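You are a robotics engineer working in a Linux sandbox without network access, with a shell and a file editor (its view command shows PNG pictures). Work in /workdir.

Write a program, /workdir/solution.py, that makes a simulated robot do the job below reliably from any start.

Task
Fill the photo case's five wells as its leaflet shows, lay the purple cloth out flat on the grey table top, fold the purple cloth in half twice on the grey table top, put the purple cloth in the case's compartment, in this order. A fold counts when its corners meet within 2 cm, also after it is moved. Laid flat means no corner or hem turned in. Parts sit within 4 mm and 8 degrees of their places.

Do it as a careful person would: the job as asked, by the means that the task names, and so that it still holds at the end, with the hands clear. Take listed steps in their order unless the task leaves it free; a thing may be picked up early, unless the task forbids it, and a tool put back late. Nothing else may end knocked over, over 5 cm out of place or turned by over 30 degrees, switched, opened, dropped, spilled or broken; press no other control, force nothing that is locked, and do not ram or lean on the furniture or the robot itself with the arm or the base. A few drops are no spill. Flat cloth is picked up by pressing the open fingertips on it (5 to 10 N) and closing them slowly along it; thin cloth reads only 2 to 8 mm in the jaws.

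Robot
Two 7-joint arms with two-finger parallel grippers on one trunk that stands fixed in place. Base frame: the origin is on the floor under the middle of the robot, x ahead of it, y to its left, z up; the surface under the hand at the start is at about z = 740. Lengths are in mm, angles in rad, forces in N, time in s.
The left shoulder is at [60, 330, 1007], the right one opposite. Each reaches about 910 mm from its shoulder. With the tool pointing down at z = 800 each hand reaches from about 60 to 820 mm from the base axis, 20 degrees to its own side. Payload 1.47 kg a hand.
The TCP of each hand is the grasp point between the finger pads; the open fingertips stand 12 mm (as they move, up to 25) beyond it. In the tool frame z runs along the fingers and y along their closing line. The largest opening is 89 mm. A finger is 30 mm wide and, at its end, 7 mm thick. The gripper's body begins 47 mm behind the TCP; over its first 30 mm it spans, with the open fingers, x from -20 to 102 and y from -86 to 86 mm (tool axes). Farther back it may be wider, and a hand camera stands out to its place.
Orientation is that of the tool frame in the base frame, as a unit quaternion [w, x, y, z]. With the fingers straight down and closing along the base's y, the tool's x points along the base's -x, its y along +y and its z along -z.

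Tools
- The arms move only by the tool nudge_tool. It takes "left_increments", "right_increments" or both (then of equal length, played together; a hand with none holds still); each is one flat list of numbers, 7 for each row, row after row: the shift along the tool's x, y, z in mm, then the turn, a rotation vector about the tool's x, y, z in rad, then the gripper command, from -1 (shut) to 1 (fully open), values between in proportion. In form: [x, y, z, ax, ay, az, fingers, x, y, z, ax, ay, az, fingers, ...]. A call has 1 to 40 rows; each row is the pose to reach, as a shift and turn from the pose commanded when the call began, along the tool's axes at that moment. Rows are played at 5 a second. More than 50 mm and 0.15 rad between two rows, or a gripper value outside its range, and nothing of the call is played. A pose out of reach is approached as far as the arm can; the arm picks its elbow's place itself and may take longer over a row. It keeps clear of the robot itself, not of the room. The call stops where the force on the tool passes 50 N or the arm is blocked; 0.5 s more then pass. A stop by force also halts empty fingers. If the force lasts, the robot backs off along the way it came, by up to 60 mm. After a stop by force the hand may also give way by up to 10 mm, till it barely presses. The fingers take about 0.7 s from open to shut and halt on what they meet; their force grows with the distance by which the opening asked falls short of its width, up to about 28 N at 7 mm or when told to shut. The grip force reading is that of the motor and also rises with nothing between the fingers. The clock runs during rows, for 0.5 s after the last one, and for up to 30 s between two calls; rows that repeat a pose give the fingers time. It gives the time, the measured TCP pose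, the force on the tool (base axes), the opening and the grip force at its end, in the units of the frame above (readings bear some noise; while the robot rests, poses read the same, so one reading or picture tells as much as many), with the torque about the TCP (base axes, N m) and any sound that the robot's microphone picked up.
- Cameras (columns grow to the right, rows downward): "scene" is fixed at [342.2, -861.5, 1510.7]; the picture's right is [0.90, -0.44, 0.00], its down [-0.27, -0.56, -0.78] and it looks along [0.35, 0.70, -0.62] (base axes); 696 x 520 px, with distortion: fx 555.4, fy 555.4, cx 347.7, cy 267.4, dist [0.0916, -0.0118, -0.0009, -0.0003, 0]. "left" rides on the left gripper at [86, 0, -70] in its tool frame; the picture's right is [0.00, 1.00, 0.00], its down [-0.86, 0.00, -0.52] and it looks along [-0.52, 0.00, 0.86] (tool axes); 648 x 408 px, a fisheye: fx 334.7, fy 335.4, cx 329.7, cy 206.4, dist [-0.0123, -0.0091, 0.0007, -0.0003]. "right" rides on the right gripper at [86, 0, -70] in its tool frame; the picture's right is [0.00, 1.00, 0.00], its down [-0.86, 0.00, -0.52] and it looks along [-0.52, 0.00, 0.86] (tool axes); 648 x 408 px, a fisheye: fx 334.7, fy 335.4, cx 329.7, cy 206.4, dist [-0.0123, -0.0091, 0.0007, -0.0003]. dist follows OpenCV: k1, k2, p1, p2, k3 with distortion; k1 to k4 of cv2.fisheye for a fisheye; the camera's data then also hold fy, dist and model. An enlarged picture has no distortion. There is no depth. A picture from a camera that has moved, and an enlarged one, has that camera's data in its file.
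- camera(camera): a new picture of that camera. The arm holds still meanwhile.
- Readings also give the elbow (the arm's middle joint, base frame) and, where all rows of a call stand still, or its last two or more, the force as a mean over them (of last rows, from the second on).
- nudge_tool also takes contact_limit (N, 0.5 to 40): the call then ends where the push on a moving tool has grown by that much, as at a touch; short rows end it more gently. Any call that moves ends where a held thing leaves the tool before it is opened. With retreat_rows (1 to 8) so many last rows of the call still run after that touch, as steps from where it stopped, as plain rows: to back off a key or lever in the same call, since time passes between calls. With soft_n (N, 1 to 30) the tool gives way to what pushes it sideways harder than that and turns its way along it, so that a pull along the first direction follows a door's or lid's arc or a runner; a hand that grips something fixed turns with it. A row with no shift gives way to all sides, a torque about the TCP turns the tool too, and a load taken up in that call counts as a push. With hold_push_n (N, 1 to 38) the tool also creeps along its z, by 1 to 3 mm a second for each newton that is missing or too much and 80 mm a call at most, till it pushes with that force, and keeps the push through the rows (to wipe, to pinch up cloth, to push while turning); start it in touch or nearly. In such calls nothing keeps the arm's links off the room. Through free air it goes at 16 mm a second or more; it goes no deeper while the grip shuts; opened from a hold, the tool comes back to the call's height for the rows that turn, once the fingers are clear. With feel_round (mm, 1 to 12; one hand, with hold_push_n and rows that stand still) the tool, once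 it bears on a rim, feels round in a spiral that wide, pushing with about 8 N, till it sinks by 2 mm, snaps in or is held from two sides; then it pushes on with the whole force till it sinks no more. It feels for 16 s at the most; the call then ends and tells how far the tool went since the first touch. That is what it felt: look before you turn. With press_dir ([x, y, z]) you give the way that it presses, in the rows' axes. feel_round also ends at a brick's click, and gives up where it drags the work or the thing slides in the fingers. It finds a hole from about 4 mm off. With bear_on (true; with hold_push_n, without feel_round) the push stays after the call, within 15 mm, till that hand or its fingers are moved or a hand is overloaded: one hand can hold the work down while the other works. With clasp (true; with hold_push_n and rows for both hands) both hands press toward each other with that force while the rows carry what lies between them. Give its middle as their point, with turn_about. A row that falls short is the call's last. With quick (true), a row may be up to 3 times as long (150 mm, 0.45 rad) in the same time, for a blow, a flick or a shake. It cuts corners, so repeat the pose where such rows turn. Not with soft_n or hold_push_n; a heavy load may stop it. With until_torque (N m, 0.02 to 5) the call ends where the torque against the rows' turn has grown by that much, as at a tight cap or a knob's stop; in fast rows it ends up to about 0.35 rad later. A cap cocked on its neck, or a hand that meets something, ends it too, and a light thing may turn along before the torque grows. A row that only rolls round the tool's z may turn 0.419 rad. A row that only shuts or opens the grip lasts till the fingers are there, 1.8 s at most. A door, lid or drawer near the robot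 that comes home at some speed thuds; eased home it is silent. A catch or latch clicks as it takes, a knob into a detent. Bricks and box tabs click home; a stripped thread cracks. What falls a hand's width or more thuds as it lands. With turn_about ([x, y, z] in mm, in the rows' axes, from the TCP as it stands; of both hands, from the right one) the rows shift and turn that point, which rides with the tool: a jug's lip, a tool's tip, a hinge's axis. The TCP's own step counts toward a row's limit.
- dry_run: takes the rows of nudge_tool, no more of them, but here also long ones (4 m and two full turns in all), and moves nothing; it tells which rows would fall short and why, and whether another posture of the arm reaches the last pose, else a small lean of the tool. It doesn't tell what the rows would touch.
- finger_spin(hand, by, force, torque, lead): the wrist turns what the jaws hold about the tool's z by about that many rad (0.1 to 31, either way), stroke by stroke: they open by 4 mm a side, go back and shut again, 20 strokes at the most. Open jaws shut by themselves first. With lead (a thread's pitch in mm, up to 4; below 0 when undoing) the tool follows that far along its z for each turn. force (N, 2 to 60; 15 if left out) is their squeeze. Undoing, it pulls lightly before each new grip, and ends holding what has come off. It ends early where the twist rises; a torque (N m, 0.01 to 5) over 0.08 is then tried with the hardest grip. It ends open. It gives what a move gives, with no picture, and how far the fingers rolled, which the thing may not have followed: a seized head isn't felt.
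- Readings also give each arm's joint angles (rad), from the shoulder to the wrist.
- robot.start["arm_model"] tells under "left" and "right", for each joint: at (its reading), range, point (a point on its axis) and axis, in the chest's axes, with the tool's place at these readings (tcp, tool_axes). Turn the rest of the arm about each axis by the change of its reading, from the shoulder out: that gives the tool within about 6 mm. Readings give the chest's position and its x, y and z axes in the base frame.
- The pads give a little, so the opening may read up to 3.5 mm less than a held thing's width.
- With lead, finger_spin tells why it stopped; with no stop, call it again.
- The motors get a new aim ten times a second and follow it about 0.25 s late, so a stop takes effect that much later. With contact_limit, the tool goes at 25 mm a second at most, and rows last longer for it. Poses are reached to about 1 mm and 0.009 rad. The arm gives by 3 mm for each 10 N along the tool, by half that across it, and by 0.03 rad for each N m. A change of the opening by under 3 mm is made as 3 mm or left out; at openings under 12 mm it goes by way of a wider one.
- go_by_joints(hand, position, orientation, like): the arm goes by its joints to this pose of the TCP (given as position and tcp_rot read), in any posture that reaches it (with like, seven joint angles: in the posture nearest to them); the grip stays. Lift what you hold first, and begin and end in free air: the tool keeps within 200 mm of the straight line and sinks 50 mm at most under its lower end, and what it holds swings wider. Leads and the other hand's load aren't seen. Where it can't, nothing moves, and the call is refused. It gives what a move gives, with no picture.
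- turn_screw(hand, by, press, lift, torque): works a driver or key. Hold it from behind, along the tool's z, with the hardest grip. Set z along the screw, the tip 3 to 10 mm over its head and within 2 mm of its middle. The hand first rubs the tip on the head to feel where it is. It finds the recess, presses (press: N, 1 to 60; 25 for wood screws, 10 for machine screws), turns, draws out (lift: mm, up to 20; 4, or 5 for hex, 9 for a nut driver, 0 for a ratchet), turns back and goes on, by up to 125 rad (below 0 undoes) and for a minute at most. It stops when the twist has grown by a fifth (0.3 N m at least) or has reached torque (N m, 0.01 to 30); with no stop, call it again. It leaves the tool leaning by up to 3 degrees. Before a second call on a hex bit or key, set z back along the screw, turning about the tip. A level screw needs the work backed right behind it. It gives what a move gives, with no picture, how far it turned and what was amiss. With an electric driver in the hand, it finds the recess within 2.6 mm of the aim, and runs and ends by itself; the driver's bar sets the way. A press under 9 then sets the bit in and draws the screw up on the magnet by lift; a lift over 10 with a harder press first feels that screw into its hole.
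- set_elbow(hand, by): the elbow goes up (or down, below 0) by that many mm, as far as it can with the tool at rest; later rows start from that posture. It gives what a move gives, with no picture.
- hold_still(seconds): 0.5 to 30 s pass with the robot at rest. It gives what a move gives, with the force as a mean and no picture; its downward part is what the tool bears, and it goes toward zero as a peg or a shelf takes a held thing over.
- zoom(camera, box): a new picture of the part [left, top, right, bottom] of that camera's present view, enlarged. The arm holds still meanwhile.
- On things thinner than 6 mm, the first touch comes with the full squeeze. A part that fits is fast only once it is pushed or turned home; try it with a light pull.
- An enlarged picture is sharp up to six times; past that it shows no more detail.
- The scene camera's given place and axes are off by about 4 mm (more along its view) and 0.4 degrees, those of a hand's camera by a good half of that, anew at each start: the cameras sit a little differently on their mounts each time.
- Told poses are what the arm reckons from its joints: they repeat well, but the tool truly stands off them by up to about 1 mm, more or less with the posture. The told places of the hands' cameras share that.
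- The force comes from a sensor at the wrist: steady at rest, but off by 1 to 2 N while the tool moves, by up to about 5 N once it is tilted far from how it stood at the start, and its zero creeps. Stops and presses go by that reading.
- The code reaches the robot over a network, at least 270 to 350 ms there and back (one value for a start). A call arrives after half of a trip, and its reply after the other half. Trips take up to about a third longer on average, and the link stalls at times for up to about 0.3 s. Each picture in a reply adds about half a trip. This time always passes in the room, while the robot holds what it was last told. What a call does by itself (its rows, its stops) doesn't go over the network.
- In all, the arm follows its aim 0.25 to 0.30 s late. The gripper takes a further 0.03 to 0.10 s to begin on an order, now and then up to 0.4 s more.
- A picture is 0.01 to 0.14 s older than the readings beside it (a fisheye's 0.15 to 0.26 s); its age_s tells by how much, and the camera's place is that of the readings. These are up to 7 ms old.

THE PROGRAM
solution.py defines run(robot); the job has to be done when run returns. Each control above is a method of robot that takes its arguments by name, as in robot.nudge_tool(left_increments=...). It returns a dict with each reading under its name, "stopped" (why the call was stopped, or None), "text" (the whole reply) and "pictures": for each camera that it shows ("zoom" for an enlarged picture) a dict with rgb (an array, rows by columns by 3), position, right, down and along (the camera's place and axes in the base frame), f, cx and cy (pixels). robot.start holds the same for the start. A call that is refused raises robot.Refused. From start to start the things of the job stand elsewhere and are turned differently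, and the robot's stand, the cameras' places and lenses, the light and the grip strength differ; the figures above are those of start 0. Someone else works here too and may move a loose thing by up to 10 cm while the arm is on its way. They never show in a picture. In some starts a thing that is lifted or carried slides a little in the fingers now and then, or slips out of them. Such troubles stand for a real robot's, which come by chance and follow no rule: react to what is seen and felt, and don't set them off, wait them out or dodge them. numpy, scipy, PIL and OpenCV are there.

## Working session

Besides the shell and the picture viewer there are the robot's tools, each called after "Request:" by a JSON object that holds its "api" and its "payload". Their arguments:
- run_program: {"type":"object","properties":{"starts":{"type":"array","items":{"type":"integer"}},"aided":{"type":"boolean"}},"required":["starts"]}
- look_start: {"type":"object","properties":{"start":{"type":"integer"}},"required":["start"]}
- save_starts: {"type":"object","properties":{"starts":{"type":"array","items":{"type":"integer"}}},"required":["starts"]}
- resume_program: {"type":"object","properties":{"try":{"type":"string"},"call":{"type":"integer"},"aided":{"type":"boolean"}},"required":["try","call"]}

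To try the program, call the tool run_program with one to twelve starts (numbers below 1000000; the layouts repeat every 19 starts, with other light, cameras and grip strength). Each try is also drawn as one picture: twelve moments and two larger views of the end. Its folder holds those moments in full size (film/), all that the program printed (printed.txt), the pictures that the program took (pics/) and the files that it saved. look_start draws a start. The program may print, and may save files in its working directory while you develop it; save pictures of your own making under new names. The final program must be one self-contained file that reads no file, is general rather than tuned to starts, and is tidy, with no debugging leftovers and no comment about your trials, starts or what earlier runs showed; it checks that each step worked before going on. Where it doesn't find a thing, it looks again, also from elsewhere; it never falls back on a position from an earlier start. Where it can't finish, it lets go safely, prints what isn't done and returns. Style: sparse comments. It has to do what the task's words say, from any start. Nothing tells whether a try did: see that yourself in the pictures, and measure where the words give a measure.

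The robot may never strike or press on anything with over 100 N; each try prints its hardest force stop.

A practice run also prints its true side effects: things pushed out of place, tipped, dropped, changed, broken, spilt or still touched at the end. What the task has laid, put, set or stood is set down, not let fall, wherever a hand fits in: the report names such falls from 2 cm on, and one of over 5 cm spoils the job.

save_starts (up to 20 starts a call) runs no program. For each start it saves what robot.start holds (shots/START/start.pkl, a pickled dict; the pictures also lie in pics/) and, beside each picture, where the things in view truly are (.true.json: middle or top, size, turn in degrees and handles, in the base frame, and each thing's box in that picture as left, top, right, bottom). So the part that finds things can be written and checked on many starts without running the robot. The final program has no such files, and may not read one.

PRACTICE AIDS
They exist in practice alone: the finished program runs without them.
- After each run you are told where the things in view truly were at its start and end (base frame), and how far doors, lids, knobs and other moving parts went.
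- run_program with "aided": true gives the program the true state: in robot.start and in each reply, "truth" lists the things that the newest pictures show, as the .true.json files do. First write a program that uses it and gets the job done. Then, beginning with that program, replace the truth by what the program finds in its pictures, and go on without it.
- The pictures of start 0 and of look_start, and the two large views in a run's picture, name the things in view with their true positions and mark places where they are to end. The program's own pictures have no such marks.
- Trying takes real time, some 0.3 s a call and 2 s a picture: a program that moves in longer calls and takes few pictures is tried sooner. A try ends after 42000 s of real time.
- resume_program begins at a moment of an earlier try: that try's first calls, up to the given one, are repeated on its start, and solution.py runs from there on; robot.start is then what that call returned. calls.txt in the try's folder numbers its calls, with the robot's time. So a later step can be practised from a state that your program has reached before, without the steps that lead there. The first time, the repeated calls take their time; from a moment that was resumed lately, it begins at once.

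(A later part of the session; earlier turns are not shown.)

```bash
cd /workdir && sed -n 215,240p src/cloth.py; cat src/clothplan.py src/clothsee.py
```

```text
        reach = 30 if tip.notch else np.clip(8 + (inset + 25) / np.tan(np.radians(tip.angle + 0.1)), 20, 60)
        return tip.corner + reach * along + inset * inward, bearing(-inward)

    def hems(self, shape):
        """Pairs of pinches (place, closing direction) that may hold one hem, each with a doubt that is near 0 for a whole, plain one."""
        frills = np.maximum(shape.bends(6), 0)
        for pair in permutations(shape.tips, 2):
            first, second = pair
            length = norm(first.corner - second.corner)
            again = [thick for tip in pair for xy, thick in self.last_held if norm(tip.xy - xy) < 60]
            doubt = (shape.share < 0.8) * (0.35 * len(again) + sum(again) + 1.7 * (len(again) > 1))
            spots = [self.corner_spot(first, 1), self.corner_spot(second, 0)]
            yield (doubt + max((length - CLOTH_SIDE - 8) / 10, (CLOTH_SIDE - 10 - length) / 55, 0) + 0.35 * (first.flaw + second.flaw)
                   + min(shape.bulge(*pair) / 12, 5) + 1.8 * sum(shape.roughness(xy) for xy, _ in spots)), spots
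            if shape.share < 0.3 and not (first.notch or second.notch):
                # In a heap the folds make smooth outlines, and a gathered hem a frilly one.
                arc = shape.between(*pair)
                yield (doubt + 3.5 - frills[arc].mean() / 6 + abs(2 * len(arc) - 0.58 * CLOTH_SIDE) / 70 + (first.angle + second.angle) / 100
                       + shape.bulge(*pair) / 80), [(tip.inside, facing([first.xy, second.xy])) for tip in pair]

    def spread(self, shape, whim, over):
        """Take the two tips likeliest to be the ends of a hem, pull them taut and draw the cloth over the table, if `over` on its other face."""
        robot, grasps, sure = self.robot, [], set()
        for doubt, spots in self.hems(shape):
            if norm(spots[0][0] - spots[1][0]) > 80 and min(shape.depth(xy) for xy, _ in spots) > 6:
                ways = self.planner.grasps(bearing(spots[1][0] - spots[0][0]) - 90 + 180 * over, 50,


# ---------------------------------------------------------------- planning the cloth's ways

LEANS = np.array([(0, 90), *product((10, 20, 32, 45, 58), range(0, 360, 30))])
LEAN_AXES = np.array([turn(at(heading(way), 0), angle) @ tool_axes(0) for angle, way in LEANS])
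BOTH_TIPS_LEVEL = (LEANS[:, 1] % 180 == 90) & (LEANS[:, 0] < 40)
HOVER = 70.0


def excess(value, scale):
    return (np.maximum(value, 0) / scale) ** 2


class Grasp:
    """One pinch, or two side by side, by which the cloth is drawn along the heading `ahead`."""

    def __init__(self, ahead, opening, hands, spots, flips, slant=0):
        self.ahead, self.opening, self.hands, self.flips = ahead, opening, hands, flips
        self.start = [(tip, closing + flip, slant * np.sign(flip)) for (tip, closing), flip in zip(spots, flips)]
        tips = np.array([tip[:2] for tip, _ in spots])
        self.middle, self.span = tips.mean(0), norm(tips[0] - tips[-1])
        self.sides = tuple(np.sign((tips - self.middle) @ heading(ahead + 90)))

    def frame(self, middle, ahead, height, span=0, slant=0):
        """Each hand's fingertip point, yaw and roll; with a slant the wrist leads and the fingertips trail."""
        return [(at(middle + side * span / 2 * heading(ahead + 90), TABLE_Z + height), ahead + flip, slant * np.sign(flip))
                for side, flip in zip(self.sides, self.flips)]


class Sheet:
    """Cloth that hangs by `hang` from pinches `span` apart, and is laid by drawing it over the table."""

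    def __init__(self, span, hang, run_up, end_height, slant=0, width=170):
        self.span, self.hang, self.run_up, self.end_height, self.slant = span, hang, run_up, end_height, slant
        self.run, self.top, self.width = hang + run_up, hang + 22, max(span + 42, width)

    def carry(self, grasp, middle, ahead, end, goal, span):
        swing = wrap(goal - ahead)
        steps = np.linspace(0, 1, int(abs(swing) / 25) + 2)[1:]
        return [grasp.frame(middle + s * (end - self.run * heading(goal) - middle), ahead + s * swing, self.top, span) for s in steps]

    def lay(self, grasp, end, goal):
        """A shallow glide first, so that the table sweeps the lower hem backward instead of tucking it under."""
        profile = ((self.run - 8, self.hang + 2, 4, 0), (self.hang - 10, self.hang - 26, 4, 0.3),
                   (36, 36, 1, 1), (0, self.end_height, 0, 1))
        return [grasp.frame(end - back * heading(goal), goal, height, self.span - slack, share * self.slant)
                for back, height, slack, share in profile]


class Planner:
    def __init__(self, robot, room):
        self.robot, self.room = robot, room
        self.resting = {hand: Posture(hand, hand.rest()[0], tool_axes(180)).balls for hand in robot.hands}

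    def grasps(self, ahead, opening, spots, slant=0):
        """Every way to give the spots (place, closing direction) to the hands."""
        spots = [(at(xy, self.room.ground(xy) + (7.5 if slant else 0)), closing) for xy, closing in spots]
        if max(self.room.table.gap(tip) for tip, _ in spots) > -8:
            return []
        return [Grasp(ahead, opening, hands, spots, flips, slant) for hands in permutations(self.robot.hands, len(spots))
                for flips in product((90, -90), repeat=len(spots))]

    def leans(self, hand, tip, yaw, roll, opening, before):
        """The cheapest postures that put the fingertips there and follow on from the one before."""
        rots = turn(UP, yaw) @ turn([1, 0, 0], roll) @ LEAN_AXES
        positions = tip + 14 * np.abs(rots[:, 2:, 0]) * UP - tip_length(opening) * rots[..., 2]
        stack = Posture(hand, positions, rots)
        good, costs = stack.ease > 0, excess(LEANS[:, 0], 65) + excess(0.15 - stack.ease, 0.4)
        if tip[2] < TABLE_Z + 30:
            good &= hand.reaches(positions + HOVER * UP, rots) & (BOTH_TIPS_LEVEL | bool(before and roll))
            costs += LEANS[:, 0] / 40
        if before:
            good &= np.abs(stack.roll - before.roll) < 2.2
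            costs += 2 * (1 - rots[..., 2] @ before.rot[:, 2])
        for k in sorted(np.flatnonzero(good), key=costs.__getitem__)[:24]:
            widths = (opening,) if before or roll else (opening, opening / 2, 0)
            if all(self.room.clearance(hand, positions[k] + 6 * UP, rots[k], width) > 4 for width in widths):
                yield costs[k], Posture(hand, positions[k], rots[k])

    def crossed(self, grasp, frame):
        first, second = (tip[:2] for tip, *_ in frame)
        return unit(first - second) @ left_of(unit(first + second)) * np.sign(grasp.hands[0].shoulder[1]) < -0.6

    def apart(self, grasp, pair):
        """Whether the arms stay clear of each other in those postures and, near the table, on the way up from them."""
        if len(pair) == 1:
            return all(ball_gap(pair[0][1].balls, balls) > 30 for hand, balls in self.resting.items() if hand not in grasp.hands)
        for rise in (0, HOVER) if pair[0][1].position[2] < TABLE_Z + 60 else (0,):
            arms = [Posture(hand, posture.position + rise * UP, posture.rot).balls for hand, (_, posture) in zip(grasp.hands, pair)]
            if ball_gap(*arms) < 4:
                return False
        return True

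    def steer(self, grasp, frames, holding=False):
        """The cost of passing the frames and each hand's poses on the way, or None."""
        total, route = 0.0, {hand: [] for hand in grasp.hands}
        postures = [Posture(hand, hand.pos, hand.rot) if holding else None for hand in grasp.hands]
        for frame in frames:
            if len(frame) == 2 and self.crossed(grasp, frame):
                return None
            for breadth in (1, 16):
                choices = [list(islice(self.leans(hand, *aim, 10 if aim[2] else 30 if before else grasp.opening, before), breadth))
                           for hand, aim, before in zip(grasp.hands, frame, postures)]
                ranked = sorted(product(*choices), key=lambda pair: sum(cost for cost, _ in pair))
                best = next((pair for pair in ranked if self.apart(grasp, pair)), None)
                if best:
                    break
            else:
                return None
            total, postures = total + sum(cost for cost, _ in best), [posture for _, posture in best]
            for hand, posture in zip(grasp.hands, postures):
                route[hand].append((posture.position, posture.rot, None))
        return total, route

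    def sites(self, sheet, grasp, lure):
        """For each heading, the best places for the pinches to end: (cost, middle, heading)."""
        room, found = self.room, []
        grid = lattice((230, -250), (860, 480), 5)[:, ::3].reshape(-1, 2)
        for goal in range(0, 360, 15):
            ahead, across = heading(goal), heading(goal + 90)
            if sum(side * across @ unit(hand.shoulder[:2]) for hand, side in zip(grasp.hands, grasp.sides)) < -0.8:
                continue
            lying, swept = (Box((16 - back) / 2 * ahead, goal, back + 16, sheet.width)
                            for back in (sheet.hang + 16, sheet.run))
            ends = grid[room.table.gap(grid[:, None] + lying.corners()).max(1) < 12]
            spare = [np.min([thing.gap(ends[:, None] + box.outline(4)).min(1) for thing in room.furniture()]
                            + [box.gap(np.vstack([room.case.corners(), room.case.centre]) - ends[:, None]).min(1)], axis=0) for box in (lying, swept)]
            costs = (excess(room.table.gap(ends[:, None] + lying.corners()).max(1) + 22, 18)
                     + excess(32 - spare[0], 22) + excess(8 - spare[0], 4) + excess(15 - spare[1], 30)
                     + excess(room.table.gap(ends - sheet.run * ahead) + 20, 70)
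                     + lure(ends + lying.centre, goal))
            for hand, side in zip(grasp.hands, grasp.sides):
                for back, reach, scale in ((0, 680, 70), (sheet.run, 700 - 0.3 * sheet.top, 140)):
                    distance = np.linalg.norm(ends + side * sheet.span / 2 * across - back * ahead - hand.shoulder[:2], axis=1)
                    costs += excess(distance - reach, scale) + excess(255 - distance, 40)
            for _ in range(2 if len(ends) else 0):
                best = costs.argmin()
                found.append((costs[best], ends[best], goal))
                costs[np.linalg.norm(ends - ends[best], axis=1) < 45] = np.inf
        return [site for site in found if site[0] < 40]

    def best_way(self, grasps, sheet, lure, frames, holding=False):
        """Of the grasps (cost, grasp) and all sites, the cheapest that the arms can do: (grasp, end, heading, route)."""
        sites, ranked = {}, []
        for cost, grasp in grasps:
            first = (0,) if holding else self.steer(grasp, [grasp.start])
            if first:
                key = frozenset(zip(grasp.hands, grasp.sides))
                if key not in sites:
                    sites[key] = self.sites(sheet, grasp, lure)
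                ranked += [(cost + first[0] + price + excess(abs(wrap(goal - grasp.ahead)), 90), grasp, end, goal)
                           for price, end, goal in sites[key]]
        best, solved = (np.inf, None), 0
        for cost, grasp, end, goal in sorted(ranked, key=lambda way: way[0])[:200]:
            if cost > best[0] or solved > 14:
                break
            steered = self.steer(grasp, frames(grasp, end, goal), holding)
            if steered:
                best, solved = min(best, (cost + steered[0], (grasp, end, goal, steered[1])), key=lambda way: way[0]), solved + 1
        if best[1]:  # dev
            say("  way", best[0], [(h.side[0], t.round().tolist()[:2], round(y)) for h, (t, y, _) in zip(best[1][0].hands, best[1][0].start)], round(best[1][0].ahead), "->", best[1][1], best[1][2], [[round(angle_between(p[1][:, 2], -UP)) for p in r] for r in best[1][3].values()])
        return best[1]


# ---------------------------------------------------------------- seeing the cloth

CLOTH_SIDE = 340.0


def fit_line(points):
    middle = points.mean(0)
    return middle, np.linalg.svd(points - middle, full_matrices=False)[2][0]


def crossing(first, second):
    steps = np.linalg.lstsq(np.array([first[1], -second[1]]).T, second[0] - first[0], rcond=None)[0]
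    return first[0] + steps[0] * first[1]


class Tip:
    """A bend in the cloth's outline, outward or as a notch; `flaw` is near 0 for a crisp corner."""

    def __init__(self, outline, index, notch):
        self.index, self.notch = index, notch
        around = np.take(outline, np.arange(index - 35, index + 36), axis=0, mode="wrap")
        lines = fit_line(around[:26]), fit_line(around[-26:])
        self.sides = [line[1] * np.sign(line[1] @ (line[0] - outline[index])) for line in lines]
        self.angle = angle_between(*self.sides)
        self.xy = around[27 + np.argmin(around[27:44] @ sum(self.sides))]
        self.inside = around[35] + 22 * unit(around.mean(0) - around[35])
        self.blunt = min(norm(crossing(*lines) - self.xy), 40.0)
        self.corner = crossing(*lines) if self.blunt < 12 else self.xy
        self.flaw = min(max(self.blunt - 4, 0) / 10 + max(abs(self.angle - 90) - 6, 0) / 15 + 4 * notch, 4)


class Silhouette:
    """The cloth as seen from above, on the plane at height z; its outline runs counter-clockwise in 2 mm steps."""

    def __init__(self, view, middle, z):
        grid = lattice(middle - 340, middle + 340, 1)
        self.view, self.low, self.z = view, grid[0, 0], z
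        purple = np.uint8(likeness(view.tone(at(grid, z)), "sheen") > 0.7)
        self.mask = np.uint8(ndimage.binary_fill_holes(largest_blob(cv2.morphologyEx(purple, cv2.MORPH_CLOSE, disc(3)))))
        self.share = self.mask.sum() / CLOTH_SIDE ** 2
        if self.share < 0.03:
            return
        self.centre = grid[self.mask > 0].mean(0)
        self.depths = cv2.distanceTransform(self.mask, cv2.DIST_L2, 5) - cv2.distanceTransform(1 - self.mask, cv2.DIST_L2, 5)
        contour = max(cv2.findContours(self.mask, cv2.RETR_EXTERNAL, cv2.CHAIN_APPROX_NONE)[0], key=len)
        contour = ndimage.gaussian_filter1d(contour[:, 0] + self.low, 1.0, axis=0, mode="wrap")
        length = np.r_[0, np.cumsum(np.linalg.norm(np.diff(contour, axis=0), axis=1))]
        self.outline = np.stack([np.interp(np.arange(length[-1], 0, -2.0), length, column) for column in contour.T], -1)
        bend = self.bends(20)
        self.tips = [Tip(self.outline, i, sign < 0) for sign in (1, -1)
                     for i in np.flatnonzero((sign * bend == ndimage.maximum_filter1d(sign * bend, 41, mode="wrap")) & (sign * bend > 35))]

    def bends(self, steps):
        """The degrees by which the outline turns left at each of its points, between chords of that many steps."""
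        back, ahead = self.outline - np.roll(self.outline, steps, 0), np.roll(self.outline, -steps, 0) - self.outline
        return np.degrees(np.arctan2(dot(left_of(back.T).T, ahead), dot(back, ahead)))

    def between(self, first, second):
        return np.arange(first.index, first.index + (second.index - first.index) % len(self.outline)) % len(self.outline)

    def roughness(self, xy):
        """How much the shading varies on the cloth round that point: near 0 on a smooth sheet, 1 or more on a bunch."""
        grid = lattice(xy - 28, xy + 28, 1)
        slope = ndimage.gaussian_gradient_magnitude(np.nan_to_num(self.view.tone(at(grid, self.z))[..., 2]), 1.2)
        inside = self.depth(grid) > 5
        return 4 * ramp(slope[inside], 0.008, 0.048).sum() / (inside.sum() + 1)

    def depth(self, points):
        """How far inside the outline the points lie."""
        column, row = np.moveaxis(np.clip(np.round(np.asarray(points)[..., :2] - self.low).astype(int), 0, 679), -1, 0)
        return self.depths[row, column]

    def bulge(self, first, second):
        """How far the outline strays from the straight line on its way from one tip to the other."""
        arc = self.outline[self.between(first, second)]
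        return np.abs((first.corner - arc) @ left_of(unit(second.corner - first.corner))).max()

    @cached_property
    def edges(self):
        """Start and end of the four straight sides that fit the outline, counter-clockwise."""
        corners = cv2.boxPoints(cv2.minAreaRect(np.float32(self.outline))).astype(float)
        for _ in range(2):
            marks = np.linspace(corners, np.roll(corners, -1, 0), 31, axis=1)[:, 3:-3]
            lines = [fit_line(side) for side in self.outline[np.linalg.norm(marks[:, :, None] - self.outline, axis=3).argmin(2)]]
            corners = np.array([crossing(lines[k - 1], lines[k]) for k in range(4)])
        return np.stack([corners, np.roll(corners, -1, 0)], 1)

    def is_oblong(self, short, long, waves, blunt):
        """Whether the sides' lengths lie in these ranges, with the outline and the corners that near to them."""
        lengths = np.sort([length_of(edge) for edge in self.edges])
        depths = self.depth(np.linspace(self.edges[:, 0], self.edges[:, 1], 31))
        say("  oblong", lengths, np.abs(depths[4:-4]).max(), depths.max(), depths.min())
        return (short[0] < lengths[0] and lengths[1] < short[1] and long[0] < lengths[2] and lengths[3] < long[1]
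                and max(depths.max(), -depths[4:-4].min()) < waves and depths.min() > -blunt)

    def inside(self, edge, inset, share=0.5):
        """The point that far in from an edge, at that share of its length."""
        along, foot = unit(edge[1] - edge[0]), edge[0] + share * (edge[1] - edge[0])
        return foot + (inset - self.depth(foot + np.outer(range(-25, 26, 5), along)).mean()) * left_of(along)

    def edge_facing(self, ahead):
        return min(self.edges, key=lambda edge: abs(wrap(facing(edge) - ahead)))

    def matches(self, view, xy):
        """Whether the picture still shows this outline round that point."""
        grid = lattice(xy[:2] - 130, xy[:2] + 130, 3)
        tone, depth = view.tone(at(grid, self.z)), self.depth(grid)
        telling = np.isfinite(tone[..., 0]) & (np.abs(depth) > 8) & (np.abs(depth) < 22)
        wrong = ((likeness(tone, "purple") > 0.5) != (depth > 0)) & telling
        say("  match", wrong.sum(), telling.sum())
        return wrong.sum() <= 0.1 * telling.sum()


def clings(view, hand):
    """Whether cloth hides a good part of a finger pad."""
    pads = [hand.pos + skin([block + [[2], [-2]]], 4) @ hand.rot.T for block in finger_blocks(hand.width)[::4]]
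    return any((likeness(view.tone(pad), "purple") > 0.7).mean() > 0.3 for pad in pads)


def length_of(edge):
    return norm(edge[1] - edge[0])


def facing(edge):
    return bearing(edge[1] - edge[0]) - 90
```

```bash
cd /workdir && cat src/motion.py; cat v/x_bite.py; cat v/head.py
```

```text
# ---------------------------------------------------------------- motion

UPPER_ARM, FOREARM, WRIST = (52.5, 293.0), (77.5, 342.5), (76.0, 246.0)
TOOL_BALLS = np.array([[0, 0, 5, 18], [0, 35, -55, 30], [0, -35, -55, 30], [0, 25, -120, 42], [0, -25, -120, 42], [-35, 0, -104, 22],
                       [92, 0, -85, 24], [55, 0, -95, 22], [0, 0, -180, 55], [0, 0, -240, 55]], float)


class Posture:
    """An arm with its elbow straight up, for one pose of the tool or a stack of them."""

    def __init__(self, hand, position, rot):
        self.shoulder, self.position, self.rot = hand.shoulder, np.asarray(position, float), rot
        upper, fore, along = np.hypot(*UPPER_ARM), np.hypot(*FOREARM), rot[..., 2]
        back = self.position - WRIST[1] * along - hand.shoulder
        hinge = unit(np.cross(UP, back))
        for _ in range(6):
            self.wrist = back + WRIST[0] * unit(np.cross(hinge, along))
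            out, length = unit(at(self.wrist, 0)), np.linalg.norm(self.wrist, axis=-1)
            slope = np.arccos(self.wrist[..., 2] / length)
            lift, drop = (np.arccos(np.clip((a * a + length ** 2 - b * b) / (2 * a * length), -1, 1))
                          for a, b in ((upper, fore), (fore, upper)))
            tilt = slope + drop + np.arctan2(*FOREARM)
            self.forearm = at(out * np.sin(tilt)[..., None], np.cos(tilt))
            before, hinge = hinge, unit(np.cross(self.forearm, along))
        self.elbow = upper * at(out * np.sin(slope - lift)[..., None], np.cos(slope - lift))
        level, lean = np.cross(UP, out), slope - lift - np.arctan2(*UPPER_ARM)
        twist = np.arctan2(dot(np.cross(level, hinge), self.forearm), dot(level, hinge))
        bend = np.arccos(np.clip(dot(self.forearm, along), -1, 1))
        self.roll = np.arctan2(-dot(hinge, rot[..., 0]), -dot(hinge, rot[..., 1]))
        self.joints = np.stack([hand.sense * np.arctan2(out[..., 1], out[..., 0]), lean, 0 * lean, tilt - lean,
                                hand.sense * twist, bend, hand.sense * self.roll], -1)
        # Radians to spare before a joint's end or a singularity.
        self.ease = np.min([2.9 - np.abs(self.roll), bend - 0.2, 2.45 - bend, 1.9 - np.abs(twist),
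                            tilt - lean - 0.75, 3.12 - tilt + lean, 100 * dot(before, hinge) - 99], axis=0)

    @cached_property
    def balls(self):
        """Rows of centre and radius that cover the arm: the gripper first, the upper arm last."""
        arm = [(self.wrist - reach * self.forearm, 60) for reach in range(0, 301, 60)]
        arm += [(self.elbow * share, 75) for share in (1, 0.66, 0.33, 0)]
        return np.vstack([np.c_[self.position + TOOL_BALLS[:, :3] @ self.rot.T, TOOL_BALLS[:, 3]],
                          [np.r_[self.shoulder + centre, radius] for centre, radius in arm]])


def ball_gap(first, second):
    return float((np.linalg.norm(first[:, None, :3] - second[:, :3], axis=2) - first[:, 3:] - second[:, 3]).min())


class Hand:
    def __init__(self, side, start):
        self.side = side
        model = start["arm_model"][side]
        self.shoulder, self.sense = np.add(model["point"][0], start["chest position"]), np.sign(model["axis"][0][2])
        self.mount, self.cast = np.zeros(6), np.zeros(3)
        self.lens = start["pictures"][side]
        self.read(start)
        self.opening = self.width

    def read(self, reply):
        w, x, y, z = reply[self.side + "_tcp_rot"]
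        self.rot = Rotation.from_quat([x, y, z, w]).as_matrix()
        self.pos = np.array(reply[self.side + "_position"], float)
        self.force = np.array(reply[self.side + "_ft_force"], float)
        self.width = float(reply[self.side + "_width"])
        self.elbow = np.array(reply[self.side + "_elbow"], float) - self.shoulder
        self.joints = np.array(reply[self.side + "_joint angles"], float)
        self.roll = self.sense * self.joints[6]

    def reaches(self, position, rot, spare=0.0):
        return Posture(self, position, rot).ease > spare

    def viewpoint(self):
        """The camera as it stands now, for aiming; it holds no present picture."""
        axes = self.rot @ turn([0, 1, 0], -CAMERA_PITCH)
        return View(dict(self.lens, position=self.pos + self.rot @ CAMERA_IN_TOOL,
                         right=axes[:, 1], down=-axes[:, 0], along=axes[:, 2]))

    def view(self, picture):
        return View(picture, (self.pos, self.rot, self.width), self.mount, self.cast)

    def yaw(self):
        return bearing(self.rot[:, 1]) - 90

    def twist(self, pose=None):
        """The yaw of a pose or of the present one, counted from the arm's own bearing and kept off the wrist's stop."""
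        position, rot, *_ = pose or (self.pos, self.rot)
        return np.clip((bearing(rot[:, 1]) - 90 - bearing(position - self.shoulder)) % 360, 60, 300)

    def fingertips(self):
        return self.pos + tip_length(20) * self.rot[:, 2]

    def rest(self, pose=None):
        return self.shoulder + [310, 100 * np.sign(self.shoulder[1]), 25], tool_axes(self.twist(pose)), None

    def vantage(self, target, distance, yaw, pitch=0, off=22):
        """A pose near that yaw in which the camera sees the target, `off` degrees from the fingers' line."""
        axis = at(left_of(self.shoulder - target), 0)
        ways = product((0, 15, -15, 30, -30, 45), range(-180, 180, 20))
        for lean, swerve in sorted(ways, key=lambda way: 3 * abs(way[0]) + abs(way[1])):
            rot = turn(axis, lean) @ tool_axes(yaw + swerve, pitch)
            posture = Posture(self, target - rot @ (CAMERA_IN_TOOL + distance * turn([0, 1, 0], -off)[:, 2]), rot)
            if posture.ease > 0 and norm(posture.wrist[:2]) > 190:
                return posture.position, rot
        raise GiveUp(f"the {self.side} hand cannot get a view of {np.round(target)}")

    def turn_between(self, roll_now, rot_from, position, rot_to):
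        """Split a turn into a swing of the tool's z and the roll that stays off the wrist's stop."""
        axis = np.cross(rot_from[:, 2], rot_to[:, 2])
        swing = unit(axis) * np.arctan2(norm(axis), rot_from[:, 2] @ rot_to[:, 2])
        swung = Rotation.from_rotvec(swing).as_matrix() @ rot_from
        roll = np.arctan2(rot_to[:, 0] @ swung[:, 1], rot_to[:, 0] @ swung[:, 0])
        if abs(roll) > 0.15:
            roll += 2 * np.pi * np.round((Posture(self, position, rot_to).roll - roll_now - roll) / (2 * np.pi))
        return swing, roll, roll_now + roll


class Robot:
    """Moves and pictures in the base frame."""

    def __init__(self, api):
        self.api = api
        self.left, self.right = self.hands = Hand("left", api.start), Hand("right", api.start)

    def note(self, reply):
        self.left.read(reply)
        self.right.read(reply)
        return reply

    def play(self, tracks, **options):
        """Play rows of (position, axes, opening) per hand; False if a call was cut short."""
        count = len(next(iter(tracks.values())))
        first = 0
        while first < count:
            rows, last = {hand: [] for hand in tracks}, first
            while last < min(count, first + 40):
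                steps = {hand: np.r_[hand.rot.T @ (track[last][0] - hand.pos),
                                     Rotation.from_matrix(hand.rot.T @ track[last][1]).as_rotvec(),
                                     np.clip(2 * track[last][2] / MAX_OPENING - 1, -1, 1)]
                         for hand, track in tracks.items()}
                if max(norm(step[3:6]) for step in steps.values()) > 2.9:
                    break
                for hand, step in steps.items():
                    rows[hand] += np.round(step, 5).tolist()
                    hand.opening = tracks[hand][last][2]
                last += 1
            reply = self.note(self.api.nudge_tool(**{hand.side + "_increments": rows[hand] for hand in rows}, **options))
            if reply["stopped"] or any(norm(hand.pos - track[last - 1][0]) > 16 for hand, track in tracks.items()):
                return False
            first = last
        return True

    def rows(self, paths, speed=240.0, spin=0.72):
        """Rows that take hands together through waypoints (position, axes, opening); None keeps a value."""
        tracks = {hand: [] for hand in paths}
        state = {hand: (hand.pos, hand.rot, hand.opening, hand.roll) for hand in paths}
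        for index in range(len(next(iter(paths.values())))):
            legs, count = {}, 1
            for hand, path in paths.items():
                pos, rot, opening, wrist = state[hand]
                goal = [old if new is None else new for old, new in zip(state[hand], path[index])]
                shift = np.asarray(goal[0], float) - pos
                swing, roll, wrist = hand.turn_between(wrist, rot, pos + shift, goal[1])
                legs[hand] = (pos, shift, rot, swing, roll, opening, goal[2] - opening)
                state[hand] = (pos + shift, goal[1], goal[2], wrist)
                count = max(count, int(np.ceil(5 * max(norm(shift) / speed, np.hypot(norm(swing), roll) / spin))))
            for hand, (pos, shift, rot, swing, roll, opening, spread) in legs.items():
                for s in np.arange(1, count + 1) / count:
                    axes = Rotation.from_rotvec(swing * s).as_matrix() @ rot @ turn(UP, np.degrees(roll * s))
                    tracks[hand].append((pos + shift * s, axes, opening + spread * s))
        return tracks

    def follow(self, paths, speed=240.0, settle=1, **options):
        return self.play({hand: track + track[-1:] * settle for hand, track in self.rows(paths, speed).items()}, **options)

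    def rearrange(self, goals, again=True):
        """Take hands to their goals and an idle one to rest, in the order that keeps the arms apart."""
        def nearest(paths):
            balls = [[Posture(hand, *row[:2]).balls for row in track] for hand, track in self.rows(paths).items()]
            return round(min(30, *map(ball_gap, *balls)) / 3)

        stay, goals = (None, None, None), {hand: goals.get(hand) or hand.rest() for hand in self.hands}
        orders = [{hand: [goals[hand]] for hand in self.hands}]
        orders += [{first: [goals[first], stay], second: [stay, goals[second]]} for first, second in (self.hands, self.hands[::-1])]
        orders += [{hand: [hand.rest(), hand.rest(goals[hand]), *path] for hand, path in order.items()} for order in orders]
        if self.follow(max(orders, key=nearest)):
            return True
        say("  REARRANGE FAILED")
        for hand in 2 * self.hands:
            if again and norm(hand.pos - hand.rest()[0]) > 20:
                self.move(hand, at(hand.pos, max(hand.pos[2], TABLE_Z + 180)))
                self.swing_to(hand, *hand.rest()[:2])
        return again and self.rearrange(goals, False)

    def move(self, hand, position=None, rot=None, opening=None, **options):
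        return self.follow({hand: [(position, rot, opening)]}, **options)

    def travel(self, hand, position, rot, opening=None, floor=TABLE_Z + 130):
        """Go there by way of a height at which the hand clears what is on the table."""
        path = [(at(hand.pos, floor), None, None)] if hand.pos[2] < floor - 1 else []
        if position[2] < floor:
            path.append((at(position, floor), rot, opening))
        return self.follow({hand: path + [(position, rot, opening)]})

    def swing_to(self, hand, position, rot):
        """Go by the joints to that pose with the elbow up, if there is a way."""
        x, y, z, w = Rotation.from_matrix(rot).as_quat()
        with suppress(self.api.Refused):
            self.note(self.api.go_by_joints(hand=hand.side, position=position.tolist(), orientation=[w, x, y, z],
                                            like=Posture(hand, position, rot).joints.tolist()))

    def untangle(self, hand):
        """In free air, bring an elbow that has drifted round back to the top."""
        upright = Posture(hand, hand.pos, hand.rot)
        with suppress(self.api.Refused):
            if norm(hand.elbow - upright.elbow) > 80:
                self.note(self.api.set_elbow(hand=hand.side, by=float(max(upright.elbow[2] - hand.elbow[2], 10))))
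        if norm(hand.elbow - upright.elbow) > 110 or abs(hand.joints[2]) > 1.0:
            self.swing_to(hand, upright.position, upright.rot)

    def grip(self, hands, opening, rows=1, settle=1, **options):
        """Open or shut; of jaws held aslant the lower finger stays in its place."""
        tracks = {}
        for hand in hands:
            widths = np.interp(range(1, rows + settle + 1), (0, rows), (hand.opening, opening))
            tracks[hand] = [(hand.pos + upper_side(hand.rot) * (max(width, 4) - max(hand.opening, 4)) / 2, hand.rot, width)
                            for width in widths]
        return self.play(tracks, **options)

    def look(self, hand, bare=False):
        """A wide picture; unless bare, the gripper is masked in it."""
        picture = self.api.camera(camera=hand.side)["pictures"][hand.side]
        return View(picture, cast=hand.cast) if bare else hand.view(picture)

    def zoom(self, hand, centre, radius):
        """An enlarged picture of the ball of that radius round `centre`."""
        aim = hand.viewpoint()
        pixels, size = aim.project(centre + radius * heading(np.arange(0, 360, 45)) @ aim.axes[:, :2].T), aim.size
        low = np.clip(pixels.min(0), 0, size - 40)
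        box = np.r_[low, np.clip(pixels.max(0), low + 39, size - 1)]
        picture = self.api.zoom(camera=hand.side, box=np.round(box).tolist())["pictures"]["zoom"]
        return hand.view(picture)

Spy.cap=68*60
VARS=dict(A=(48,16,13),B=(48,10,10),C=(43,0,10),D=(48,0,10))
def _bite(self,hand,opening):
    _,least,rise=VARS[self.var]; b=self.robot
    self.gather([hand],opening,least=least); w=hand.width; z=hand.pos[2]
    b.play({hand:[(hand.pos+rise*min(1,(k+1)/2)*UP,hand.rot,least if k<3 else 0) for k in range(7)]})
    say('  BITE',self.var,w,hand.width,hand.pos[2]-z)
Folder.bite=_bite
_pinch0=Folder.pinch
def _pinch(self,grasp,route,shape=None,double=False):
    global THIN_RIDGE
    if not double: return _pinch0(self,grasp,route,shape)
    THIN_RIDGE=0; b=self.robot
    if not _pinch0(self,grasp,route,shape,True): return False
    h=grasp.hands[0]; b.zoom(h,h.fingertips()-18*UP,55); say('  PIC',Spy.me.n); Spy.me.cloth()
    if self.real and h.width>2.45: return True
    self.unpinch(grasp,route,False); return False
Folder.pinch=_pinch
def _work(self):
    x=Spy.me; f=self.folder; f.chance=np.random.default_rng(x.no)
    self.room.survey(); self.done=1; self.packer.make_room()
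    s=f.survey(); k=x.no
    while 1:
        s=self.lay_flat(s); say('PHASE fold the cloth'); f.fold(s,True); s=f.survey(745)
        while f.is_strip(s):
            f.var='ABCD'[k%4]; k+=1; f.W2=VARS[f.var][0]; f.real=time.time()-x.t0>52*60
            say('PHASE fold the cloth again'); f.fold(s,False); s=f.survey(747)
            if s.share<0.33:
                f.is_packet(s); say('PHASE put'); f.stow(s); s=f.survey(754); say('SUCCESS',f.is_stowed(s)); return
            for _ in range(2):
                say('PHASE smooth'); ok=f.smooth_strip(s); s=f.survey(745)
                if not ok: say('NO SMOOTH')
                if not ok or f.is_strip(s): break
        say('PHASE again')
Job.work=_work
exec(open('/workdir/exp.py').read())
import traceback
def setup(api):
    global x,b,room,f,L,R
    x=Spy(api); b=Robot(x); room=Room(b); T=TrueRoom(x)
    room.table,room.case=T.table,T.case; room.check_case=lambda v:0; room.look_for_case=lambda:0
    C=x.cloth()[:,:2]; room.cloth=np.array(x.truth['purple cloth']['centre'][:2]); f=Folder(b,room); L,R=b.hands
def rep(n,hands=()):
    t=x.truth['purple cloth']; C=np.array(t['own_corners']); a=heading(f.ahead); m=C.mean(0); D=C-m
    say(n,'at',m.round(),'fwd',(D[:,:2]@a).round(),'lat',(D[:,:2]@left_of(a)).round(),'z',D[:,2].round(),'max',round(np.linalg.norm(C[:,None]-C,axis=2).max()),'top',t['top_z'],L.width,R.width)
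    for h in hands: closeup(b,h)
def run(api):
    setup(api)
    try: go()
    except Exception: say(traceback.format_exc())
```

```bash
cd /workdir && cat src/base.py; cat dev.py; cat build.py
```

```text
from contextlib import suppress
from functools import cache, cached_property
from itertools import islice, permutations, product

import cv2
import numpy as np
from scipy import ndimage
from scipy.interpolate import BPoly
from scipy.spatial import ConvexHull
from scipy.spatial.transform import Rotation

TABLE_Z = 740.0
UP = np.array([0.0, 0.0, 1.0])
MAX_OPENING = 89.0
CAMERA_IN_TOOL = np.array([86.0, 0.0, -70.0])
CAMERA_PITCH = 31.1
GRIPPER_BODY = np.array([[[-24, -52, -90], [24, 52, -47]], [[-58, -20, -123], [-24, 20, -85]],
                         [[-37, -52, -160], [37, 52, -90]], [[-45, -55, -270], [45, 55, -160]],
                         [[74, -14, -101], [110, 14, -68]]], float)


class GiveUp(Exception):
    """A step cannot be finished."""


# ---------------------------------------------------------------- geometry

def norm(v):
    return float(np.linalg.norm(v))


def unit(v):
    v = np.asarray(v, float)
    return v / np.maximum(np.linalg.norm(v, axis=-1, keepdims=True), 1e-9)


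def dot(a, b):
    return (a * b).sum(-1)


def ramp(value, zero, one):
    return np.clip((value - zero) / (one - zero), 0, 1)


def at(xy, z):
    xy = np.asarray(xy, float)[..., :2]
    return np.concatenate([xy, np.broadcast_to(z, xy.shape[:-1])[..., None]], -1)


def heading(degrees):
    a = np.radians(degrees)
    return np.stack([np.cos(a), np.sin(a)], -1)


def bearing(v):
    return float(np.degrees(np.arctan2(v[1], v[0])))


def wrap(degrees):
    return (degrees + 180.0) % 360.0 - 180.0


def left_of(v):
    return np.array([-v[1], v[0]])


def turn(axis, degrees):
    return Rotation.from_rotvec(unit(axis) * np.radians(degrees)).as_matrix()


def angle_between(a, b):
    return float(np.degrees(np.arccos(np.clip(unit(a) @ unit(b), -1, 1))))


def lattice(low, high, step):
    """Points of a grid, x along its columns."""
    return np.dstack(np.meshgrid(np.arange(low[0], high[0], step), np.arange(low[1], high[1], step))).astype(float)


def tool_axes(yaw, pitch=0.0, roll=0.0):
    """Fingers down, the camera facing `yaw`; pitch swings the fingertips toward that heading."""
    return turn(UP, yaw) @ np.diag([-1.0, 1.0, -1.0]) @ turn([0, 1, 0], -pitch) @ turn([0, 0, 1], roll)


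def tip_length(opening):
    """How far the fingertips stand beyond the TCP; the linkage pushes them out as it shuts."""
    return np.sqrt(55.0 ** 2 - (opening / 2 - 8) ** 2) - 29.5


def upper_side(rot):
    """The way from the lower finger to the upper one; nil if they stand about level."""
    return np.sign(rot[2, 1]) * (abs(rot[2, 1]) > 0.25) * rot[:, 1]


def finger_blocks(opening):
    """Pads and links as (low corner, high corner) in the tool's axes."""
    blocks = np.array([[[-15.5, 0, -41], [15.5, 7, 0]], [[-8, 7, -41], [8, 14, -12]],
                       [[-15, 0, -65], [15, 21, -41]], [[-8, 15, -100], [8, 50, -60]]]) + [0, opening / 2, tip_length(opening)]
    return [*blocks, *np.sort(blocks * [1, -1, 1], axis=1)]


def skin(blocks, step):
    """Points over the faces of blocks."""
    points = []
    for low, high in blocks:
        grid = np.stack(np.meshgrid(*[np.linspace(a, b, int(np.ceil((b - a) / step)) + 1) for a, b in zip(low, high)]), -1)
        points.append(grid[((grid == low) | (grid == high)).any(-1)])
    return np.vstack(points)


@cache
def gripper_points(opening):
    return np.vstack([skin(finger_blocks(opening), 11), skin(GRIPPER_BODY, 24)])


class Prism:
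    """The convex hull of some points on the table, up to a height."""

    def __init__(self, points, top):
        self.sides, self.top = ConvexHull(points).equations, top

    def gap(self, points):
        return (np.asarray(points, float)[..., :2] @ self.sides[:, :2].T + self.sides[:, 2]).max(-1)

    def distance(self, points):
        side, above = self.gap(points), points[..., 2] - self.top
        return np.hypot(np.maximum(side, 0), np.maximum(above, 0)) + np.minimum(np.maximum(side, above), 0)


class Box(Prism):
    """An upright box standing on the table; `yaw` is the heading of its length."""

    def __init__(self, centre, yaw, length, width, top=TABLE_Z):
        self.centre, self.yaw, self.top = np.array(centre[:2], float), yaw, top
        self.half = np.array([length, width]) / 2
        self.axes = np.array([heading(yaw), heading(yaw + 90)])

    def point(self, local):
        return self.centre + np.asarray(local, float) @ self.axes

    def local(self, points):
        return (np.asarray(points, float)[..., :2] - self.centre) @ self.axes.T

    def corners(self):
        return self.point(self.half * [[1, 1], [-1, 1], [-1, -1], [1, -1]])

    def outline(self, per_side=16):
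        corners, steps = self.corners(), np.arange(per_side)[:, None, None] / per_side
        return (corners + steps * (np.roll(corners, -1, 0) - corners)).reshape(-1, 2)

    def gap(self, points):
        """Distance from the footprint, negative inside it."""
        over = np.abs(self.local(points)) - self.half
        return np.linalg.norm(np.maximum(over, 0), axis=-1) + np.minimum(over.max(-1), 0)


# ---------------------------------------------------------------- cameras

class View:
    """A picture with its camera model."""

    def __init__(self, picture, tool=None, mount=None, cast=(0, 0, 0)):
        self.rgb = np.ascontiguousarray(picture["rgb"], np.uint8)
        self.size = np.array(self.rgb.shape[1::-1])
        self.cast = cast
        self.told_origin = np.array(picture["position"], float)
        axes = np.array([picture["right"], picture["down"], picture["along"]], float).T
        u, _, vt = np.linalg.svd(axes)
        self.told_axes = u @ vt
        self.focal = np.array([picture["f"], picture.get("fy", picture["f"])], float)
        self.centre = np.array([picture["cx"], picture["cy"]], float)
        self.model = picture.get("model")
        self.dist = np.array(picture.get("dist", np.zeros(5)), float)
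        self.tool = tool
        self.remount(mount)

    def remount(self, mount):
        self.origin, self.axes = self.told_origin, self.told_axes
        if mount is not None and self.tool is not None:
            tool_rot = self.tool[1]
            self.origin = self.told_origin + tool_rot @ mount[:3]
            self.axes = Rotation.from_rotvec(tool_rot @ mount[3:] / 1000).as_matrix() @ self.told_axes

    @cached_property
    def raw_tone(self):
        red, green, blue = cv2.split(np.log((cv2.GaussianBlur(self.rgb.astype(np.float32), (0, 0), 0.8) + 8) / 160))
        tone = cv2.merge([red - green, green - blue, (red + green + blue) / 3])
        for block in [*finger_blocks(self.tool[2]), GRIPPER_BODY[0]] if self.tool else []:
            points = self.tool[0] + skin([block + [[-1], [1]]], 15) @ self.tool[1].T
            hull = cv2.convexHull(np.int32(np.clip(self.project(points), -9999, 9999)))
            cv2.fillConvexPoly(tone, hull, (np.nan,) * 3)
        return tone

    def tone_at(self, pixels):
        """Logs of red over green, green over blue and brightness; NaN outside the picture and on the gripper."""
        flat = np.asarray(pixels, np.float32).reshape(-1, 2)
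        rows = np.zeros((len(flat) // 1024 + 1, 1024, 2), np.float32)
        rows.reshape(-1, 2)[:len(flat)] = np.clip(flat, -9, 9999)
        tone = cv2.remap(self.raw_tone, rows, None, cv2.INTER_LINEAR, borderValue=(np.nan,) * 3)
        return tone.reshape(-1, 3)[:len(flat)].reshape(np.shape(pixels)[:-1] + (3,)) - np.float32(self.cast)

    def tone(self, points):
        return self.tone_at(self.project(points))

    def _spread(self, theta):
        k, t2 = self.dist, theta * theta
        return 1 + t2 * (k[0] + t2 * (k[1] + t2 * (k[2] + t2 * k[3])))

    def _distort(self, xy):
        k1, k2, p1, p2, k3 = self.dist
        x, y = xy[..., 0], xy[..., 1]
        r2 = np.minimum(x * x + y * y, 1.5)
        gain = 1 + r2 * (k1 + r2 * (k2 + r2 * k3))
        return np.stack([x * gain + 2 * p1 * x * y + p2 * (r2 + 2 * x * x),
                         y * gain + p1 * (r2 + 2 * y * y) + 2 * p2 * x * y], -1)

    def project(self, points):
        local = (np.asarray(points, float) - self.origin) @ self.axes
        if self.model == "fisheye":
            radius = np.maximum(np.hypot(local[..., 0], local[..., 1]), 1e-9)
            theta = np.minimum(np.arctan2(radius, local[..., 2]), 1.6)
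            xy = local[..., :2] * (theta * self._spread(theta) / radius)[..., None]
        else:
            xy = local[..., :2] / np.maximum(local[..., 2:], 1e-3)
            if self.model is not None:
                xy = self._distort(xy)
        return xy * self.focal + self.centre

    def rays(self, pixels):
        seen = (np.asarray(pixels, float) - self.centre) / self.focal
        if self.model == "fisheye":
            radius = np.maximum(np.linalg.norm(seen, axis=-1, keepdims=True), 1e-9)
            theta = radius
            for _ in range(8):
                theta = radius / self._spread(theta)
            local = np.concatenate([seen / radius * np.sin(theta), np.cos(theta)], -1)
        else:
            xy = seen
            if self.model is not None:
                for _ in range(8):
                    xy = xy + seen - self._distort(xy)
            local = np.concatenate([xy, np.ones_like(xy[..., :1])], -1)
        world = local @ self.axes.T
        return world / np.linalg.norm(world, axis=-1, keepdims=True)

    def on_plane(self, pixels, z):
        ray = self.rays(pixels)
        return self.origin + ray * (z - self.origin[2]) / np.minimum(ray[..., 2:], -1e-3)


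def largest_blob(mask):
    labels, count = ndimage.label(mask)
    return labels == 1 + np.argmax(np.bincount(labels.ravel())[1:]) if count else mask > 0


def disc(radius):
    return cv2.getStructuringElement(cv2.MORPH_ELLIPSE, (2 * radius + 1, 2 * radius + 1))
"""helpers for experiments"""
import sys,time,pickle,os,json
for _f in open('/workdir/src/ORDER').read().split(): exec(compile(open(f'/workdir/src/{_f}.py').read(),_f+'.py','exec'))
class Spy:
    """logs calls; keeps the truth if there is one"""
    def __init__(s,api):
        Spy.me=s; s._a=api; s.start=dict(api.start); s.Refused=api.Refused; s.n=0; s.truth={}; s.pics=[]; s.state=s.start
        s.no=int(os.getcwd().split('start')[-1]); s0=f'/workdir/v/start{s.no}.pkl'
        if s.start.get('t')==0: pickle.dump(s.start,open(s0,'wb'))
        else:
            s0=pickle.load(open(s0,'rb')); s.start['arm_model']=s0['arm_model']; s.start['pictures']=s0['pictures']
        s.log=open('log.txt','w',buffering=1); s._t(s.start); s.t0=time.time()
        if 'left_position' not in s.start: s.start.update({k:v for k,v in s.hold_still(seconds=0.5).items() if k!='pictures'})
    def _t(s,r):
        for t in r.get('truth') or []: s.truth[t['name']]=t
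    def say(s,*a): print(*a,file=s.log)
    def __getattr__(s,name):
        def call(**kw):
            if time.time()-s.t0>getattr(Spy,'cap',9e9): Spy.cap=9e9; raise GiveUp('CAP')
            t=time.time(); r=getattr(s._a,name)(**kw); s.n+=1; s._t(r)
            opts={k:(len(v)//7 if k.endswith('increments') else np.round(v).tolist() if k=='box' else v) for k,v in kw.items()}
            line=f"[{s.n}] {name} {opts} real={time.time()-t:.1f}/{time.time()-s.t0:.0f}".replace('_increments','').replace("'",'').replace('nudge_tool ','')
            if 'left_position' in r:
                s.state=r
                line+=f" t={r['t']}"
                for h in ('left','right'):
                    if h+'_increments' in kw or kw.get('hand')==h: line+=f" {h[0].upper()}{r[h+'_position']} F{r[h+'_ft_force']} w{r[h+'_width']} q{np.round(r[h+'_joint angles'],1).tolist()}".replace(', ',',')
                extra=[l for l in r['text'].split('\n') if not l.startswith(('left_','right_','t:','chest','left joints','right joints'))]
                if extra: line+=' !! '+str(extra)[:170]
            elif name=='dry_run': line+=r['text']
            for c,p in r.get('pictures',{}).items():
                side=kw.get('camera'); q=dict(p); q['rgb']=cv2.imencode('.png',p['rgb'])[1]
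                q.update(n=s.n,side=side,truth=dict(s.truth),tool=[s.state.get(f'{side}_{k}') for k in ('position','tcp_rot','width')])
                os.makedirs('pk',exist_ok=True); pickle.dump(q,open(f'pk/{s.n:03d}.pkl','wb'))
            s.say(line)
            return r
        return call
    def cloth(s):
        t=s.truth.get('purple cloth')
        if t: s.say('   true',np.int32(t['own_corners']).tolist(),t['lies_open'],t['top_z'],'d',[round(norm(np.subtract(t['own_corners'][i],t['own_corners'][j]))) for i,j in ((0,1),(1,2),(2,3),(3,0),(0,2),(1,3))]); return np.array(t['own_corners'])
def cam_pose(cam_at,yaw,pitch):
    R=tool_axes(yaw,pitch); return np.array(cam_at,float)-R@CAMERA_IN_TOOL,R
def load(f):
    q=pickle.load(open(f,'rb')); q['rgb']=cv2.imdecode(q['rgb'],1); tool=None
    if q['tool'][0] is not None:
        w,x,y,z=q['tool'][1]; tool=(np.array(q['tool'][0]),Rotation.from_quat([x,y,z,w]).as_matrix(),q['tool'][2])
    v=View(q,tool); v.truth=q['truth']; v.side=q['side']; v.n=q['n']; v.width=q['tool'][2]; return v

def say(*a): print(*[np.round(x,1).tolist() if isinstance(x,(np.ndarray,float)) else x for x in a],file=Spy.me.log if hasattr(Spy,'me') else sys.stdout)
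class TrueRoom:
    def __init__(s,x):
        sys.path.insert(0,'/workdir'); T={}
        for c in ['scene','left','right']:
            for t in json.load(open(f'/workdir/shots/{x.no%19}/pics/000_{c}.true.json'))['things']: T[t['name']]=t
        s.table=Box(T['grey table top']['top'],0,787,910); c=T['orange photo case']; s.case=Box(c['centre'],c['yaw']+90,336,216,766); s.cloth=np.array(T['purple cloth']['centre'][:2])
import glob
def views(d): return [load(f) for f in sorted(glob.glob(d+'/pk/*.pkl'))]
"""build.py [dev]: dev = thin loader of a frozen copy with logging; else the final file"""
import sys,re,time
src=''.join(open(f'/workdir/src/{f}.py').read() for f in open('/workdir/src/ORDER').read().split())
if sys.argv[1:]:
    spy=open('/workdir/dev.py').read(); spy=spy[spy.index('class Spy'):]
    out=src+'\nimport sys,time,pickle,os,json\n'+spy
    for f in sys.argv[2:]: out+=open(f).read()
else:
    lines=[l for l in src.split('\n') if not re.match(r'\s*(say\(|Spy\.me)',l) and not l.endswith('# dev')]
    out='\n'.join(lines)
compile(out,'solution.py','exec'); open('/workdir/solution.py','w').write(out); print(len(out.split('\n')),'lines')
```

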